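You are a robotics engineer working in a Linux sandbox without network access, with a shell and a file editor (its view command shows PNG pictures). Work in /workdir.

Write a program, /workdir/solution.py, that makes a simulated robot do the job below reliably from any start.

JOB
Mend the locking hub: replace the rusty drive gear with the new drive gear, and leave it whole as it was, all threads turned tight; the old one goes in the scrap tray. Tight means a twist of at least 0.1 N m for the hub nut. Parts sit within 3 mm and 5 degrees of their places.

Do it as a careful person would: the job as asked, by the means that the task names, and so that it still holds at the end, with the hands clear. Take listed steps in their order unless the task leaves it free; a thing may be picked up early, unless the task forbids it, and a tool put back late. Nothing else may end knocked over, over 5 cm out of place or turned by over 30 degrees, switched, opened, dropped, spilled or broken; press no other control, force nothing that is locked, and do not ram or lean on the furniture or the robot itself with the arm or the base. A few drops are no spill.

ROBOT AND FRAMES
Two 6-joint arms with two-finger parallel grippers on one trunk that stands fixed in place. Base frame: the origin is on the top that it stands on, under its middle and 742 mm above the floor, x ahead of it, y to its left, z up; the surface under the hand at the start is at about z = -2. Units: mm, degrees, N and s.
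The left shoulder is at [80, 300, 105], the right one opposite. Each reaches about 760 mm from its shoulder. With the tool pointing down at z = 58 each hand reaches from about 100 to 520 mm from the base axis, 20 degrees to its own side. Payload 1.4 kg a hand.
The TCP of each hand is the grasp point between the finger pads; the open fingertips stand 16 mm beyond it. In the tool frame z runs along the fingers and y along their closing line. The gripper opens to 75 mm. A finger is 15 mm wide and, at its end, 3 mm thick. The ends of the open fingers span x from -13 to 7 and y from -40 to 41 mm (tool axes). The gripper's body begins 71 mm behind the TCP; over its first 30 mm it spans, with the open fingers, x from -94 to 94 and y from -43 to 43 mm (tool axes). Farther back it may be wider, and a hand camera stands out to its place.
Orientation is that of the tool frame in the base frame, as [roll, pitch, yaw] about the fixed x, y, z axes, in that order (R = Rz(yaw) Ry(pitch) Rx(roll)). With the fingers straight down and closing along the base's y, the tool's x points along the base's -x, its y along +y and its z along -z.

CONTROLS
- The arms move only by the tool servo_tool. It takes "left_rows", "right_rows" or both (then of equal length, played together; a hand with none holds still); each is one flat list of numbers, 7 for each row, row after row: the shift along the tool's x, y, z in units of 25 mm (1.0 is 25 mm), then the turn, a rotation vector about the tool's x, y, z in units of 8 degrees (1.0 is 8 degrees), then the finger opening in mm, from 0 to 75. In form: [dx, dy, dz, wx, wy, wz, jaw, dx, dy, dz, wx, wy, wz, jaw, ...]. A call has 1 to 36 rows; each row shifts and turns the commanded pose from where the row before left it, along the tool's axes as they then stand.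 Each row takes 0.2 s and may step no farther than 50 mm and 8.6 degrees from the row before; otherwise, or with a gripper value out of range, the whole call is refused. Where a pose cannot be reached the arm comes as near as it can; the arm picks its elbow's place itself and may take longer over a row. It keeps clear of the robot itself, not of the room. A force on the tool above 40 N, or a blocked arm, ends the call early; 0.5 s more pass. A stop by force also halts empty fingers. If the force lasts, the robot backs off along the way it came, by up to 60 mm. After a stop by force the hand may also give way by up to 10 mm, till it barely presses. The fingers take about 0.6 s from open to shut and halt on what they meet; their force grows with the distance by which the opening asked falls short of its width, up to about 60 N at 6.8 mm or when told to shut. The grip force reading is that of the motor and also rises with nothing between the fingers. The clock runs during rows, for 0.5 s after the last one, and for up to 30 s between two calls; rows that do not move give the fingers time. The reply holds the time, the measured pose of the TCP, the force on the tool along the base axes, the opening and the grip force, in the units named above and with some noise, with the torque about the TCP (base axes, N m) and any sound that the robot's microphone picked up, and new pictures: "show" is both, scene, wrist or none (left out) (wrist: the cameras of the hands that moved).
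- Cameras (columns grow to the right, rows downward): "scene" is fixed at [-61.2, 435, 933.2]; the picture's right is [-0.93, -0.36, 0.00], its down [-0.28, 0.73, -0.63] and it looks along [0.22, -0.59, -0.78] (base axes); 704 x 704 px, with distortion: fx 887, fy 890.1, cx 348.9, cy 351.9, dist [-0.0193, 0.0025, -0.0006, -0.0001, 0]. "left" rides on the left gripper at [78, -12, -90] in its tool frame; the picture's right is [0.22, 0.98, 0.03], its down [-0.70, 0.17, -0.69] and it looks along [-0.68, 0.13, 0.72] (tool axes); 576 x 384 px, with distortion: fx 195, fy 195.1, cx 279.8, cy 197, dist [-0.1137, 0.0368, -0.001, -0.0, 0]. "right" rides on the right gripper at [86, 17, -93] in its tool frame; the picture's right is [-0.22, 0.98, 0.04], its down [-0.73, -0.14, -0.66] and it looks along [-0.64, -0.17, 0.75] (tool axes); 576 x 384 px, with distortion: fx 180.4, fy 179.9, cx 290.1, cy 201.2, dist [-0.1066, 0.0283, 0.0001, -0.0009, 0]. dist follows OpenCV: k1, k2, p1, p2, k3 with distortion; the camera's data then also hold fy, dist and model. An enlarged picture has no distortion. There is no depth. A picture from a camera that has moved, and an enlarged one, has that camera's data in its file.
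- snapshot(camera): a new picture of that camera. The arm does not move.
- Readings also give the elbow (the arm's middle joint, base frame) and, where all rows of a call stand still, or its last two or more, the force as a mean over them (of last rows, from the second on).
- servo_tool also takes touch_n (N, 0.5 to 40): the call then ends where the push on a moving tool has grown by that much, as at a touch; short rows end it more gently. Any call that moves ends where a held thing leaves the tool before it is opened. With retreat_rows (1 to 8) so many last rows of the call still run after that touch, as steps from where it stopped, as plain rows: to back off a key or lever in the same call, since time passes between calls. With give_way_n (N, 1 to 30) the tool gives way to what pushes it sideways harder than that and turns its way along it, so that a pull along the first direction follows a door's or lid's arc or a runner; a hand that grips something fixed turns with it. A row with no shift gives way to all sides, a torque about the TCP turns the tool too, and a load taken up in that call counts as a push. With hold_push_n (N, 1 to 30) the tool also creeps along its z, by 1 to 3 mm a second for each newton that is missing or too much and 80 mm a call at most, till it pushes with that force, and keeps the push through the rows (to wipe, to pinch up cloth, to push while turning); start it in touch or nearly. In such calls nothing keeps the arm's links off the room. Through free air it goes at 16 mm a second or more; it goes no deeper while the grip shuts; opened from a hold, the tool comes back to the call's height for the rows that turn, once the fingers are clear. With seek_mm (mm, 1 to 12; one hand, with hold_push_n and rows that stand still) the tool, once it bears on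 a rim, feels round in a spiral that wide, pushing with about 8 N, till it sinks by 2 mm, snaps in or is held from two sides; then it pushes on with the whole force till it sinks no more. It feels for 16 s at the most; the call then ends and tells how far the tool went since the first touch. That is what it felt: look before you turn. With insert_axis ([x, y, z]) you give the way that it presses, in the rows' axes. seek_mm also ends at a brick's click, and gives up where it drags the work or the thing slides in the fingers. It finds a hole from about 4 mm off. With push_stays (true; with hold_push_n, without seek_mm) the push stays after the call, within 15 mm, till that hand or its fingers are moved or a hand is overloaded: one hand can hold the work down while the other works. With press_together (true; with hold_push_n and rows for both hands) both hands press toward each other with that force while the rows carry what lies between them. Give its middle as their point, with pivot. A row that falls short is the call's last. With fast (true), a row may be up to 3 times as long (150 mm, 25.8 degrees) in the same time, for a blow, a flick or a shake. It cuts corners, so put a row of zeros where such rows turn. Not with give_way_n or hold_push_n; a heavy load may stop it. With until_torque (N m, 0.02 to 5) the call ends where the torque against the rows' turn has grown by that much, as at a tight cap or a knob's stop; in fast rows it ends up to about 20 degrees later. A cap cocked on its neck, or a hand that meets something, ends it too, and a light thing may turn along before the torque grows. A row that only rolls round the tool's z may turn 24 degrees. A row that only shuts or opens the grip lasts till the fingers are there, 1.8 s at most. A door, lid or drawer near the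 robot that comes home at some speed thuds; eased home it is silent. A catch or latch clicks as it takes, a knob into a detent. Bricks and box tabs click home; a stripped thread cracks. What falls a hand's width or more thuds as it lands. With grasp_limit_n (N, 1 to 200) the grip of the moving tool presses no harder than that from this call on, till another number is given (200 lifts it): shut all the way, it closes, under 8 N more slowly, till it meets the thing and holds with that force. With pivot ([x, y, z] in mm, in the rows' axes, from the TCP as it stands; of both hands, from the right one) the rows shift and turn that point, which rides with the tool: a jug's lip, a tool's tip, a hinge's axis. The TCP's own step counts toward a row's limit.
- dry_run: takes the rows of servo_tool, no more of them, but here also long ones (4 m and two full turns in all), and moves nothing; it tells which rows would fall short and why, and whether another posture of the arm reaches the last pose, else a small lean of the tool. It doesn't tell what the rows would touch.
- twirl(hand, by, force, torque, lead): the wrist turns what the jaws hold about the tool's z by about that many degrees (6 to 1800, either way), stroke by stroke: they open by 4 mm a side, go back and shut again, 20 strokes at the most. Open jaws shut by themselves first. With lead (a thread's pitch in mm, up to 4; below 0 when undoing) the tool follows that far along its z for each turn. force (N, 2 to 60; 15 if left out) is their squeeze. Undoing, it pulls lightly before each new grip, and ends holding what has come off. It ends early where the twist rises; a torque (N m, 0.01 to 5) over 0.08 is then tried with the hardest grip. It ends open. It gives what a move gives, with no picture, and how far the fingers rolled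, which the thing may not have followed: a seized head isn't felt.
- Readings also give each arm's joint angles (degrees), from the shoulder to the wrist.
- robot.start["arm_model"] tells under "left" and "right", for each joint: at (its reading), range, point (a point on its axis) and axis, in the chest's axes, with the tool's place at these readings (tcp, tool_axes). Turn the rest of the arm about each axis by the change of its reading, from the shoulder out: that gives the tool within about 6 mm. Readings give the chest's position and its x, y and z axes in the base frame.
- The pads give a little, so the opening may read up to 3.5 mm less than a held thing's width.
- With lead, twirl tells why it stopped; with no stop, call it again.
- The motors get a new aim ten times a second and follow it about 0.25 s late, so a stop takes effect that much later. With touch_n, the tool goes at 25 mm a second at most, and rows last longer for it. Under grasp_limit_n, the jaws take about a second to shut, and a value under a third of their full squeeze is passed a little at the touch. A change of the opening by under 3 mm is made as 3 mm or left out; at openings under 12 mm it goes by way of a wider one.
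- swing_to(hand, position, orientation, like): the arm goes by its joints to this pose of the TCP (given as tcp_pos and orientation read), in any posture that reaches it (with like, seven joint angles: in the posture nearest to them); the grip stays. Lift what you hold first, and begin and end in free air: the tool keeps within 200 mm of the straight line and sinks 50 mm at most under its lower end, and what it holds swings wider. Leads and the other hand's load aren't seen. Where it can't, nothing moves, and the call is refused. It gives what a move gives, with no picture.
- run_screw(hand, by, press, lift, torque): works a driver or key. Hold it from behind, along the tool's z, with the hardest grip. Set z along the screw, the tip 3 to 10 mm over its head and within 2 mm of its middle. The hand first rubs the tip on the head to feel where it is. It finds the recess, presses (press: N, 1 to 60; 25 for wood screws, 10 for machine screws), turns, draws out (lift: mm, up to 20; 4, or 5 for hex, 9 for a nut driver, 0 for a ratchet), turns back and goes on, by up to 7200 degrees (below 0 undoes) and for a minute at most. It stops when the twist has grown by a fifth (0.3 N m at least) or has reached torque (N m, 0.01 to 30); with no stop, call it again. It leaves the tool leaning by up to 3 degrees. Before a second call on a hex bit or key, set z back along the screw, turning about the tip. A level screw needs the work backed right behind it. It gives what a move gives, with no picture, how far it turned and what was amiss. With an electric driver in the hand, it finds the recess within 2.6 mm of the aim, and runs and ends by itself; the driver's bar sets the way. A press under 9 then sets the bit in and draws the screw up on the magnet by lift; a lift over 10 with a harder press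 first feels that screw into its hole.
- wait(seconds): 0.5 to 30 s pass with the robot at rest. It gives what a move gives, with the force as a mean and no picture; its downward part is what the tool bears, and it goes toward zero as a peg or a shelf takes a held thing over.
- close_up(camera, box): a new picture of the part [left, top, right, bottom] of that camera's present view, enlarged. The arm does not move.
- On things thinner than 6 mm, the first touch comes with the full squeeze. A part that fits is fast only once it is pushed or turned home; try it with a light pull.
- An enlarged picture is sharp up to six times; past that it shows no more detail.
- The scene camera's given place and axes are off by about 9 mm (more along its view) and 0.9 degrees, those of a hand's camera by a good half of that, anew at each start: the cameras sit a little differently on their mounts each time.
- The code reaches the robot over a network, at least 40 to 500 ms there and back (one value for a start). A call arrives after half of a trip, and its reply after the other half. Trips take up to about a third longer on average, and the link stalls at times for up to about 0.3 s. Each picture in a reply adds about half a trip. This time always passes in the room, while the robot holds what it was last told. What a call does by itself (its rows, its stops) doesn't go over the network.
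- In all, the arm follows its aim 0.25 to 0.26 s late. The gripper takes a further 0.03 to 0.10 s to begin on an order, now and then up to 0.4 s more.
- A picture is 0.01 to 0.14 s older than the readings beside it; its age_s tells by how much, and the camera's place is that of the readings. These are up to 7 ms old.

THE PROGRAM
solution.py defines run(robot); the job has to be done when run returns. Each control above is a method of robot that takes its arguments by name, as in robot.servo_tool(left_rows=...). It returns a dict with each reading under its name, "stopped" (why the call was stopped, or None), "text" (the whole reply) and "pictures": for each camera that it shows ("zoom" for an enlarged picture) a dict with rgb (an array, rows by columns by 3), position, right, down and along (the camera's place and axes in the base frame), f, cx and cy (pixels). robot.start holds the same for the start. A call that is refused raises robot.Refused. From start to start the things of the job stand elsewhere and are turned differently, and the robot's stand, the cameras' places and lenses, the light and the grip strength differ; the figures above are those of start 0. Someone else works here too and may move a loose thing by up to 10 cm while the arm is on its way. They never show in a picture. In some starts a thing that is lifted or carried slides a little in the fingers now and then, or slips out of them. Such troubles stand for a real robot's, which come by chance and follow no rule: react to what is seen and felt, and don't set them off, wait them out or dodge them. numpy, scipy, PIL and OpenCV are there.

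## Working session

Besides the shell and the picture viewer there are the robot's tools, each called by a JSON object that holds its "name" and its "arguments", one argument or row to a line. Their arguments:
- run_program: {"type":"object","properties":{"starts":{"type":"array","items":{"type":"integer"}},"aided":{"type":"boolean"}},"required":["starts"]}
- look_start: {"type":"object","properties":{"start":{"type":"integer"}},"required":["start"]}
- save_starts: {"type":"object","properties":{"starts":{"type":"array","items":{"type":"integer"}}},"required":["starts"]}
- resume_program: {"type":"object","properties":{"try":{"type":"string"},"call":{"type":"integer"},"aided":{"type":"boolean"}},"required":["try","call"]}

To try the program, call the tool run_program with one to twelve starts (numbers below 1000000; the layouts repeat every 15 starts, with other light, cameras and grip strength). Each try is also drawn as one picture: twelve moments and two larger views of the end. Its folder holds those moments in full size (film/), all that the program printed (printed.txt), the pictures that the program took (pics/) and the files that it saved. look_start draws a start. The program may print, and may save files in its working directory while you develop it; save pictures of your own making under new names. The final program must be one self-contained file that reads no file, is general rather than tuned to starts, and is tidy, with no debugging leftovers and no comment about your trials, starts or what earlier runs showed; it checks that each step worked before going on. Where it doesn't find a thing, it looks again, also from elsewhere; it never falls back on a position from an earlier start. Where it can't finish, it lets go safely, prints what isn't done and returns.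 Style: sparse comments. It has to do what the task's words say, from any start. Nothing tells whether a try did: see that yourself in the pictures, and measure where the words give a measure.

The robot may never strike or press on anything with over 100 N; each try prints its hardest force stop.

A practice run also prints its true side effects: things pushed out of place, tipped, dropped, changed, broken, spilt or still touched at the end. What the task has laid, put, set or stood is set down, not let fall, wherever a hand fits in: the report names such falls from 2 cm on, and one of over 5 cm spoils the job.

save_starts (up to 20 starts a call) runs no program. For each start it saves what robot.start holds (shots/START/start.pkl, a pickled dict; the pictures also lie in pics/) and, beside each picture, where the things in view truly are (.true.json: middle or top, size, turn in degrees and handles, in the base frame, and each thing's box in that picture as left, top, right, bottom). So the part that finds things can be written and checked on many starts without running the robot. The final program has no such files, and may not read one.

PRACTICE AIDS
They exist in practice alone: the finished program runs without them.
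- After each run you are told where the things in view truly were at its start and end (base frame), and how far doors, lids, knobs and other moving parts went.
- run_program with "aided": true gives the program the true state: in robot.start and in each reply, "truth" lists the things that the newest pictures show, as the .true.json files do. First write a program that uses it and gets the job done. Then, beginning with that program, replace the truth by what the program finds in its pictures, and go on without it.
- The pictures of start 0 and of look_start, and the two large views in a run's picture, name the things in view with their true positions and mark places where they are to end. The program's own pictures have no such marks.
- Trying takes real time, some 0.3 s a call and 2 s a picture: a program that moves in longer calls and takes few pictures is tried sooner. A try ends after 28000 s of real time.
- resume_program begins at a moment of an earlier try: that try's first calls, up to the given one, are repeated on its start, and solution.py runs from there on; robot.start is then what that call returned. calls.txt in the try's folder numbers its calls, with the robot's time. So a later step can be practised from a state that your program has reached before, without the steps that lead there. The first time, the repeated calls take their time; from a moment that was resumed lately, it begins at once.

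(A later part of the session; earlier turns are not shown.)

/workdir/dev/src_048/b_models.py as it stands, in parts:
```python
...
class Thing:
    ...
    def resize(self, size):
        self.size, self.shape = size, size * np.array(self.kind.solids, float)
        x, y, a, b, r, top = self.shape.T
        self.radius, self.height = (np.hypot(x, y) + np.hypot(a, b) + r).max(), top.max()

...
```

{"name": "run_program", "arguments": {
  "starts": [3005,3006,3007,3008,3009,3010,3011,3012,3013,3014]
}}

```text
start 3005: the program ran to its end; ended at 1793 s after 1023 calls; force stops 0; side effects: none; picture: runs/048_start3005/film.png
truly, at the start (base frame, mm): new drive gear middle [146.0, 47.0, 0.0], turned -63.0 degrees; hub cap middle [183.0, -156.0, 76.0], turned -88.0 degrees; hub nut middle [211.0, -155.0, 98.0], turned -167.0 degrees; hub nut middle [156.0, -126.0, 99.0], turned 77.0 degrees; hub nut middle [158.0, -188.0, 97.0], turned -88.0 degrees; scrap top [288.0, -534.0, -6.0], turned -51.0 degrees; brake cleaner can middle [563.0, 375.0, 96.0], turned -51.0 degrees; brake cleaner can cap middle [563.0, 375.0, 195.0], turned -51.0 degrees; leaflet middle [478.0, -140.0, 130.0], turned -91.0 degrees; scrap tray middle [288.0, -534.0, 5.0], turned -51.0 degrees; washer rest middle [280.0, 38.0, 2.0], turned -117.0 degrees; oxygen sensor box middle [742.0, 426.0, 19.0], turned 100.0 degrees
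truly, at the end (base frame, mm): new drive gear middle [175.0, -157.0, 57.0], turned -178.0 degrees; hub cap middle [183.0, -156.0, 76.0], turned -88.0 degrees; hub nut middle [211.0, -155.0, 97.0], turned 163.0 degrees; hub nut middle [156.0, -126.0, 97.0], turned 64.0 degrees; hub nut middle [158.0, -188.0, 97.0], turned -141.0 degrees; rusty drive gear middle [275.0, -533.0, 5.0], turned -106.0 degrees; scrap top [288.0, -534.0, -6.0], turned -51.0 degrees; scrap tray middle [288.0, -534.0, 5.0], turned -51.0 degrees; brake cleaner can middle [563.0, 375.0, 96.0], turned -51.0 degrees; leaflet middle [478.0, -140.0, 130.0], turned -91.0 degrees; washer rest middle [280.0, 38.0, 2.0], turned -117.0 degrees
Nut 1 is tight at 0.32 N m.
Nut 2 is tight at 0.30 N m.
Nut 3 is tight at 0.31 N m.
The hub is mended and the rusty gear is in the scrap tray.

start 3006: the program ran to its end; ended at 2352 s after 1345 calls; force stops 0; side effects: none; picture: runs/048_start3006/film.png
truly, at the start (base frame, mm): new drive gear middle [263.0, -11.0, 9.0], turned 129.0 degrees; hub cap middle [96.0, 95.0, 87.0], turned 82.0 degrees; hub nut middle [68.0, 100.0, 110.0], turned -45.0 degrees; hub nut middle [118.0, 60.0, 108.0], turned 82.0 degrees; hub nut middle [127.0, 123.0, 108.0], turned 82.0 degrees; scrap top [227.0, 474.0, 3.0], turned 138.0 degrees; scrap tray middle [227.0, 474.0, 13.0], turned 138.0 degrees
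truly, at the end (base frame, mm): return spring middle [104.0, 94.0, 86.0], turned 83.0 degrees; hub cap middle [96.0, 95.0, 87.0], turned 81.0 degrees; hub nut middle [68.0, 100.0, 108.0], turned 39.0 degrees; hub nut middle [118.0, 60.0, 108.0], turned 73.0 degrees; hub nut middle [127.0, 123.0, 108.0], turned 80.0 degrees; rusty drive gear middle [206.0, 463.0, 13.0], turned -130.0 degrees; scrap top [227.0, 474.0, 3.0], turned 138.0 degrees; scrap tray middle [227.0, 474.0, 13.0], turned 138.0 degrees
Nut 1 is tight at 0.31 N m.
Nut 2 is tight at 0.31 N m.
Nut 3 is tight at 0.32 N m.
The hub is mended and the rusty gear is in the scrap tray.

start 3007: the program ran to its end; ended at 1727 s after 1050 calls; force stops 0; side effects: none; picture: runs/048_start3007/film.png
truly, at the start (base frame, mm): new drive gear middle [52.0, 112.0, 6.0], turned -116.0 degrees; hub cap middle [191.0, -65.0, 87.0], turned -90.0 degrees; hub nut middle [220.0, -65.0, 110.0], turned 106.0 degrees; hub nut middle [163.0, -32.0, 111.0], turned 30.0 degrees; hub nut middle [163.0, -98.0, 112.0], turned -115.0 degrees; scrap top [167.0, -488.0, -1.0], turned -96.0 degrees; leaflet middle [445.0, -171.0, 136.0], turned -102.0 degrees; brake cleaner can cap middle [554.0, 438.0, 183.0], turned -104.0 degrees; washer rest middle [283.0, 98.0, 8.0], turned -116.0 degrees; scrap tray middle [167.0, -488.0, 8.0], turned -96.0 degrees; wheel studs box middle [536.0, -609.0, 21.0], turned -126.0 degrees; oxygen sensor box middle [797.0, 466.0, 26.0], turned 84.0 degrees
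truly, at the end (base frame, mm): new drive gear middle [182.0, -65.0, 67.0], turned -120.0 degrees; hub cap middle [191.0, -65.0, 87.0], turned -90.0 degrees; hub nut middle [220.0, -65.0, 110.0], turned -172.0 degrees; hub nut middle [163.0, -32.0, 110.0], turned -97.0 degrees; hub nut middle [163.0, -98.0, 110.0], turned -156.0 degrees; rusty drive gear middle [193.0, -502.0, 10.0], turned 120.0 degrees; scrap top [167.0, -488.0, -1.0], turned -96.0 degrees; scrap tray middle [167.0, -488.0, 8.0], turned -96.0 degrees; leaflet middle [445.0, -171.0, 136.0], turned -102.0 degrees; washer rest middle [283.0, 98.0, 8.0], turned -116.0 degrees; wheel studs box middle [536.0, -609.0, 21.0], turned -126.0 degrees
Nut 1 is tight at 0.30 N m.
Nut 2 is tight at 0.30 N m.
Nut 3 is tight at 0.30 N m.
The hub is mended and the rusty gear is in the scrap tray.

start 3008: the program ran to its end; ended at 1957 s after 1078 calls; force stops 0; side effects: none; picture: runs/048_start3008/film.png
truly, at the start (base frame, mm): new drive gear middle [-17.0, 118.0, 1.0], turned -81.0 degrees; hub cap middle [192.0, -42.0, 74.0], turned -78.0 degrees; hub nut middle [218.0, -36.0, 96.0], turned -144.0 degrees; hub nut middle [161.0, -18.0, 96.0], turned -6.0 degrees; hub nut middle [173.0, -76.0, 97.0], turned -97.0 degrees; scrap top [194.0, -428.0, -5.0], turned -91.0 degrees; washer rest middle [275.0, 204.0, 3.0], turned 148.0 degrees; brake cleaner can middle [476.0, 548.0, 93.0], turned -84.0 degrees; scrap tray middle [194.0, -428.0, 5.0], turned -91.0 degrees; brake cleaner can cap middle [476.0, 548.0, 189.0], turned -84.0 degrees; leaflet middle [490.0, 26.0, 124.0], turned -92.0 degrees; wheel studs box middle [676.0, -455.0, 18.0], turned -55.0 degrees
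truly, at the end (base frame, mm): new drive gear middle [184.0, -43.0, 56.0], turned -168.0 degrees; hub cap middle [192.0, -41.0, 74.0], turned -78.0 degrees; hub nut middle [218.0, -36.0, 95.0], turned -129.0 degrees; hub nut middle [161.0, -18.0, 95.0], turned 16.0 degrees; hub nut middle [173.0, -76.0, 95.0], turned -51.0 degrees; rusty drive gear middle [222.0, -430.0, 5.0], turned -101.0 degrees; scrap top [194.0, -428.0, -5.0], turned -91.0 degrees; scrap tray middle [194.0, -428.0, 5.0], turned -91.0 degrees; washer rest middle [275.0, 204.0, 3.0], turned 148.0 degrees; leaflet middle [490.0, 26.0, 124.0], turned -92.0 degrees
Nut 1 is tight at 0.32 N m.
Nut 2 is tight at 0.30 N m.
Nut 3 is tight at 0.30 N m.
The hub is mended and the rusty gear is in the scrap tray.

start 3009: the program ran to its end; ended at 1707 s after 1037 calls; force stops 0; side effects: none; picture: runs/048_start3009/film.png
truly, at the start (base frame, mm): new drive gear middle [133.0, -9.0, 2.0], turned -100.0 degrees; hub cap middle [190.0, -121.0, 76.0], turned -87.0 degrees; hub nut middle [216.0, -120.0, 98.0], turned -147.0 degrees; hub nut middle [163.0, -93.0, 96.0], turned -87.0 degrees; hub nut middle [166.0, -153.0, 97.0], turned -124.0 degrees; scrap top [274.0, -542.0, -3.0], turned -124.0 degrees; leaflet middle [481.0, -166.0, 123.0], turned -78.0 degrees; brake cleaner can middle [564.0, 396.0, 98.0], turned -29.0 degrees; brake cleaner can cap middle [564.0, 396.0, 198.0], turned -29.0 degrees; washer rest middle [279.0, 115.0, 4.0], turned -109.0 degrees; scrap tray middle [274.0, -542.0, 7.0], turned -124.0 degrees; wheel studs box middle [613.0, -656.0, 16.0], turned -100.0 degrees
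truly, at the end (base frame, mm): new drive gear middle [182.0, -122.0, 58.0], turned -177.0 degrees; hub cap middle [189.0, -121.0, 76.0], turned -87.0 degrees; hub nut middle [216.0, -120.0, 96.0], turned -49.0 degrees; hub nut middle [163.0, -93.0, 96.0], turned 29.0 degrees; hub nut middle [166.0, -153.0, 96.0], turned -162.0 degrees; rusty drive gear middle [256.0, -527.0, 7.0], turned -111.0 degrees; scrap top [274.0, -542.0, -3.0], turned -124.0 degrees; scrap tray middle [274.0, -542.0, 7.0], turned -124.0 degrees; brake cleaner can cap middle [564.0, 396.0, 198.0], turned -29.0 degrees; brake cleaner can middle [564.0, 396.0, 98.0], turned -29.0 degrees; leaflet middle [481.0, -166.0, 123.0], turned -78.0 degrees; washer rest middle [279.0, 115.0, 4.0], turned -109.0 degrees
Nut 1 is tight at 0.31 N m.
Nut 2 is tight at 0.31 N m.
Nut 3 is tight at 0.33 N m.
The hub is mended and the rusty gear is in the scrap tray.

start 3010: the program ran to its end; ended at 1797 s after 995 calls; force stops 0; side effects: none; picture: runs/048_start3010/film.png
truly, at the start (base frame, mm): new drive gear middle [232.0, -7.0, 5.0], turned 75.0 degrees; hub cap middle [101.0, 89.0, 85.0], turned 79.0 degrees; hub nut middle [73.0, 95.0, 109.0], turned -130.0 degrees; hub nut middle [122.0, 52.0, 107.0], turned 79.0 degrees; hub nut middle [135.0, 116.0, 110.0], turned 21.0 degrees; scrap top [247.0, 348.0, -2.0], turned 79.0 degrees; scrap tray middle [247.0, 348.0, 9.0], turned 79.0 degrees
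truly, at the end (base frame, mm): return spring middle [110.0, 87.0, 84.0], turned 79.0 degrees; hub cap middle [101.0, 88.0, 85.0], turned 79.0 degrees; hub nut middle [73.0, 95.0, 107.0], turned 162.0 degrees; hub nut middle [122.0, 52.0, 107.0], turned -34.0 degrees; hub nut middle [135.0, 116.0, 107.0], turned -84.0 degrees; rusty drive gear middle [244.0, 351.0, 9.0], turned -164.0 degrees; scrap top [247.0, 348.0, -2.0], turned 79.0 degrees; scrap tray middle [247.0, 348.0, 9.0], turned 79.0 degrees; leaflet middle [-154.0, 171.0, 120.0], turned 89.0 degrees
Nut 1 is tight at 0.32 N m.
Nut 2 is tight at 0.30 N m.
Nut 3 is tight at 0.32 N m.
The hub is mended and the rusty gear is in the scrap tray.

start 3011: the program ran to its end; ended at 1525 s after 941 calls; force stops 0; side effects: none; picture: runs/048_start3011/film.png
truly, at the start (base frame, mm): new drive gear middle [234.0, 269.0, 4.0], turned -85.0 degrees; hub cap middle [199.0, 136.0, 77.0], turned -99.0 degrees; hub nut middle [226.0, 132.0, 98.0], turned -142.0 degrees; hub nut middle [179.0, 170.0, 97.0], turned -99.0 degrees; hub nut middle [170.0, 111.0, 99.0], turned 58.0 degrees; scrap top [135.0, -133.0, -2.0], turned -110.0 degrees; washer rest middle [322.0, 268.0, 6.0], turned -73.0 degrees; wheel studs box middle [484.0, -395.0, 18.0], turned -66.0 degrees; leaflet middle [469.0, 136.0, 128.0], turned -101.0 degrees; headlamp bulb box middle [667.0, -396.0, 51.0], turned 118.0 degrees; scrap tray middle [135.0, -133.0, 9.0], turned -110.0 degrees; headlamp bulb box middle [695.0, -536.0, 51.0], turned 80.0 degrees; brake cleaner can middle [692.0, 583.0, 100.0], turned -131.0 degrees; brake cleaner can cap middle [692.0, 583.0, 200.0], turned -131.0 degrees
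truly, at the end (base frame, mm): hub cap middle [199.0, 137.0, 77.0], turned -99.0 degrees; hub nut middle [170.0, 111.0, 97.0], turned -100.0 degrees; rusty drive gear middle [138.0, -131.0, 8.0], turned -140.0 degrees; scrap top [135.0, -133.0, -2.0], turned -110.0 degrees; washer rest middle [322.0, 268.0, 6.0], turned -73.0 degrees; wheel studs box middle [484.0, -395.0, 18.0], turned -66.0 degrees; scrap tray middle [135.0, -133.0, 9.0], turned -110.0 degrees; leaflet middle [469.0, 136.0, 128.0], turned -101.0 degrees
Nut 1 is tight at 0.33 N m.
Nut 2 is tight at 0.38 N m.
Nut 3 is tight at 0.31 N m.
The hub is mended and the rusty gear is in the scrap tray.

start 3012: the program ran to its end; ended at 1760 s after 1030 calls; force stops 0; side effects: none; picture: runs/048_start3012/film.png
truly, at the start (base frame, mm): new drive gear middle [144.0, -31.0, 7.0], turned -80.0 degrees; hub cap middle [176.0, -166.0, 81.0], turned -92.0 degrees; hub nut middle [204.0, -166.0, 103.0], turned 63.0 degrees; hub nut middle [152.0, -134.0, 103.0], turned 150.0 degrees; hub nut middle [150.0, -195.0, 102.0], turned -92.0 degrees; scrap top [82.0, -515.0, 1.0], turned -102.0 degrees; brake cleaner can middle [533.0, 327.0, 102.0], turned -132.0 degrees; leaflet middle [457.0, -288.0, 135.0], turned -83.0 degrees; brake cleaner can cap middle [533.0, 327.0, 202.0], turned -132.0 degrees; washer rest middle [295.0, 60.0, 9.0], turned 99.0 degrees; scrap tray middle [82.0, -515.0, 11.0], turned -102.0 degrees; oxygen sensor box middle [774.0, 320.0, 29.0], turned 84.0 degrees
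truly, at the end (base frame, mm): new drive gear middle [169.0, -165.0, 63.0], turned -122.0 degrees; hub cap middle [176.0, -165.0, 81.0], turned -92.0 degrees; hub nut middle [204.0, -166.0, 102.0], turned -153.0 degrees; hub nut middle [152.0, -134.0, 102.0], turned -68.0 degrees; hub nut middle [150.0, -195.0, 102.0], turned -36.0 degrees; rusty drive gear middle [68.0, -503.0, 11.0], turned -147.0 degrees; scrap top [82.0, -515.0, 1.0], turned -102.0 degrees; leaflet middle [457.0, -288.0, 135.0], turned -83.0 degrees; scrap tray middle [82.0, -515.0, 11.0], turned -102.0 degrees; brake cleaner can cap middle [533.0, 327.0, 202.0], turned -132.0 degrees; brake cleaner can middle [533.0, 327.0, 102.0], turned -132.0 degrees; washer rest middle [295.0, 60.0, 9.0], turned 99.0 degrees
Nut 1 is tight at 0.33 N m.
Nut 2 is tight at 0.30 N m.
Nut 3 is tight at 0.30 N m.
The hub is mended and the rusty gear is in the scrap tray.

start 3013: the program ran to its end; ended at 1824 s after 943 calls; force stops 0; side effects: none; picture: runs/048_start3013/film.png
truly, at the start (base frame, mm): new drive gear middle [137.0, 112.0, 10.0], turned -106.0 degrees; hub cap middle [191.0, -122.0, 84.0], turned -86.0 degrees; hub nut middle [218.0, -120.0, 106.0], turned -108.0 degrees; hub nut middle [164.0, -93.0, 106.0], turned -47.0 degrees; hub nut middle [168.0, -154.0, 104.0], turned -86.0 degrees; scrap top [239.0, -365.0, 4.0], turned -73.0 degrees; leaflet middle [491.0, -197.0, 125.0], turned -77.0 degrees; scrap tray middle [239.0, -365.0, 14.0], turned -73.0 degrees; brake cleaner can middle [495.0, 495.0, 104.0], turned -132.0 degrees; brake cleaner can cap middle [495.0, 495.0, 203.0], turned -132.0 degrees; washer rest middle [290.0, 43.0, 12.0],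 turned 90.0 degrees; wheel studs box middle [585.0, -587.0, 25.0], turned -53.0 degrees; oxygen sensor box middle [739.0, 476.0, 30.0], turned 32.0 degrees
truly, at the end (base frame, mm): new drive gear middle [183.0, -122.0, 66.0], turned -116.0 degrees; hub cap middle [191.0, -121.0, 84.0], turned -86.0 degrees; hub nut middle [218.0, -120.0, 104.0], turned -79.0 degrees; hub nut middle [164.0, -93.0, 104.0], turned -2.0 degrees; hub nut middle [168.0, -154.0, 104.0], turned -129.0 degrees; rusty drive gear middle [252.0, -363.0, 14.0], turned -78.0 degrees; scrap top [239.0, -365.0, 4.0], turned -73.0 degrees; scrap tray middle [239.0, -365.0, 14.0], turned -73.0 degrees; brake cleaner can middle [495.0, 495.0, 104.0], turned -132.0 degrees; leaflet middle [491.0, -197.0, 125.0], turned -77.0 degrees; washer rest middle [290.0, 43.0, 12.0], turned 90.0 degrees; wheel studs box middle [585.0, -587.0, 25.0], turned -53.0 degrees
Nut 1 is tight at 0.32 N m.
Nut 2 is tight at 0.30 N m.
Nut 3 is tight at 0.32 N m.
The hub is mended and the rusty gear is in the scrap tray.

start 3014: the program ran to its end; ended at 1594 s after 887 calls; force stops 0; side effects: none; picture: runs/048_start3014/film.png
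truly, at the start (base frame, mm): new drive gear middle [157.0, 144.0, 4.0], turned -131.0 degrees; hub cap middle [163.0, -86.0, 82.0], turned -104.0 degrees; hub nut middle [190.0, -93.0, 104.0], turned -159.0 degrees; hub nut middle [145.0, -49.0, 105.0], turned 10.0 degrees; hub nut middle [129.0, -110.0, 105.0], turned 101.0 degrees; scrap top [129.0, -507.0, -2.0], turned -83.0 degrees; scrap tray middle [129.0, -507.0, 8.0], turned -83.0 degrees; washer rest middle [351.0, 109.0, 6.0], turned 106.0 degrees; wheel studs box middle [370.0, -658.0, 17.0], turned -68.0 degrees; brake cleaner can middle [669.0, 315.0, 87.0], turned -140.0 degrees; brake cleaner can cap middle [669.0, 315.0, 176.0], turned -140.0 degrees; leaflet middle [417.0, -189.0, 131.0], turned -108.0 degrees; headlamp bulb box middle [630.0, -635.0, 46.0], turned 53.0 degrees
truly, at the end (base frame, mm): new drive gear middle [155.0, -84.0, 63.0], turned -14.0 degrees; hub cap middle [163.0, -86.0, 82.0], turned -105.0 degrees; hub nut middle [190.0, -93.0, 103.0], turned -122.0 degrees; hub nut middle [145.0, -49.0, 103.0], turned 133.0 degrees; hub nut middle [129.0, -110.0, 103.0], turned -102.0 degrees; rusty drive gear middle [154.0, -502.0, 8.0], turned 113.0 degrees; scrap top [129.0, -507.0, -2.0], turned -83.0 degrees; scrap tray middle [129.0, -507.0, 8.0], turned -83.0 degrees; leaflet middle [417.0, -189.0, 131.0], turned -108.0 degrees; washer rest middle [351.0, 109.0, 6.0], turned 106.0 degrees; wheel studs box middle [370.0, -658.0, 17.0], turned -68.0 degrees; brake cleaner can cap middle [669.0, 315.0, 176.0], turned -140.0 degrees; brake cleaner can middle [669.0, 315.0, 87.0], turned -140.0 degrees
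Nut 1 is tight at 0.30 N m.
Nut 2 is tight at 0.31 N m.
Nut 3 is tight at 0.30 N m.
The hub is mended and the rusty gear is in the scrap tray.
```

```bash
cd /workdir/runs; ls 048_start3011 048_start3011/film; ls 048_start3011/pics | wc -l; ls 048_start3011/pics | tail -4; sed -n '1,3p;300,304p' 048_start3011/calls.txt | cut -c1-200; grep -ciE "left the tool|thud|crack|stop" 048_*/calls.txt; du -sh 048_start3011
```

```text
048_start3011:
calls.txt
film
film.png
pics
printed.txt
solution.py

048_start3011/film:
00_0s.png
01_41s.png
02_89s.png
03_145s.png
04_248s.png
05_353s.png
06_551s.png
07_770s.png
08_949s.png
09_1112s.png
10_1375s.png
11_1525s.png
486
969_zoom.json
969_zoom.png
976_zoom.json
976_zoom.png
1 2.0 s servo_tool
2 4.0 s servo_tool
3 6.0 s servo_tool
300 580.1 s close_up
301 581.8 s servo_tool
302 583.0 s servo_tool
303 584.2 s servo_tool
304 585.4 s servo_tool
048_start3005/calls.txt:0
048_start3006/calls.txt:0
048_start3007/calls.txt:0
048_start3008/calls.txt:0
048_start3009/calls.txt:0
048_start3010/calls.txt:0
048_start3011/calls.txt:0
048_start3012/calls.txt:0
048_start3013/calls.txt:0
048_start3014/calls.txt:0
71M	048_start3011
```

View /workdir/runs/048_start3011/film.png

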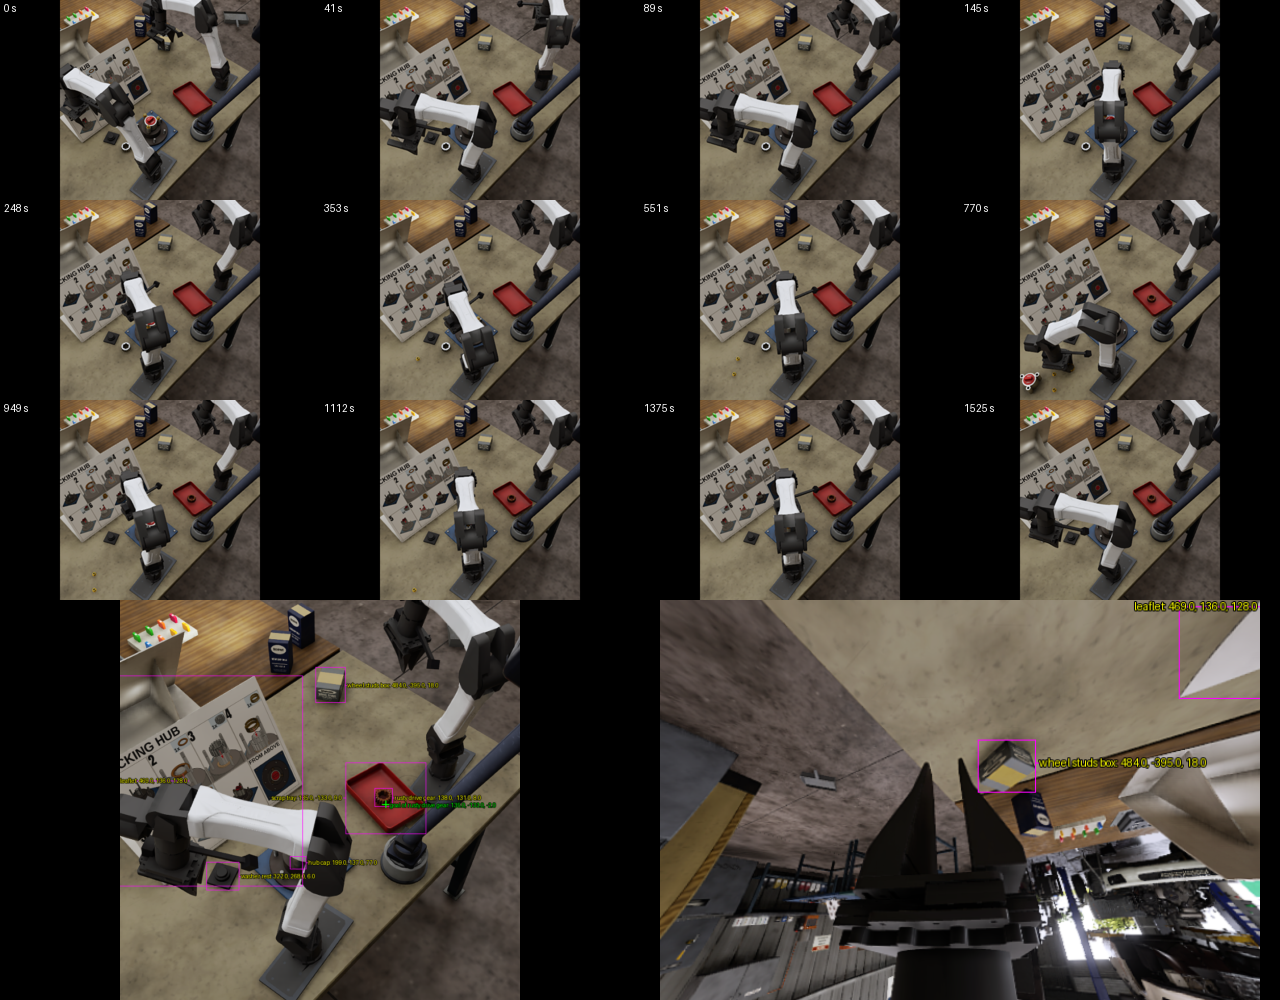

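```bash
cd /workdir/dev; cat > v1.py <<'E'
import glob,json,cv2,sys,numpy as np,os
rows=[]
for d in sorted(glob.glob(f'../runs/{sys.argv[1]}_*')):
    P=sorted(glob.glob(d+'/pics/*.png'),key=lambda p:int(os.path.basename(p).split('_')[0]))
    N=[int(os.path.basename(p).split('_')[0]) for p in P]
    print(d[-4:],' '.join(f"{n}{os.path.basename(p).split('_')[1][0]}" for n,p in zip(N,P) if 'zoom' not in p and n>40))
    tops=[P[i+1] for i in range(1,len(P)-2) if N[i+1]==N[i]+1 and N[i+2]==N[i]+2 and N[i-1]<N[i]-1 and all('zoom' in p for p in P[i:i+3]) and N[i]>75]
    print(len(tops))
    def im(p):
        a=cv2.imread(p); k=190/max(a.shape[:2]); a=cv2.resize(a,None,fx=k,fy=k,interpolation=cv2.INTER_AREA); o=np.zeros((140,190,3),np.uint8); o[:min(140,a.shape[0]),:a.shape[1]]=a[:140]
        cv2.putText(o,d[-4:]+' '+os.path.basename(p).split('_')[0],(3,13),0,.42,(0,255,255),1); return o
    rows.append(np.vstack([im(tops[i]) for i in (5,-27,-24,-20,-16,-11,-6,-1)]+[im(P[-1])]))
cv2.imwrite('t.png',np.hstack(rows))
E
python3 v1.py 048
```

```text
3005 87r 169r 260r 381r 405r 408r 431r 433r 462r
34
3006 87l 319l 322l 324l 434l 548l 572l 600l 631l
33
3007 85l 192r 293r 384r 409r 438r 466r
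34
3008 88l 105l 239r 341r 431r 457r 484r 514r
34
3009 85r 185r 311r 414r 439r 441r 443r 468r 498r
34
3010 86l 194l 291l 368l 395l 421l 452l
32
3011 87l 168l 263l 341l 366l 368l 370l 395l 424l
34
3012 87r 161r 261r 388r 414r 439r 485r 586r
36
3013 87l 173r 264r 356r 358r 383r 385r 408r 439r
32
3014 86l 164r 231r 300r 327r 351r 386r
34
```

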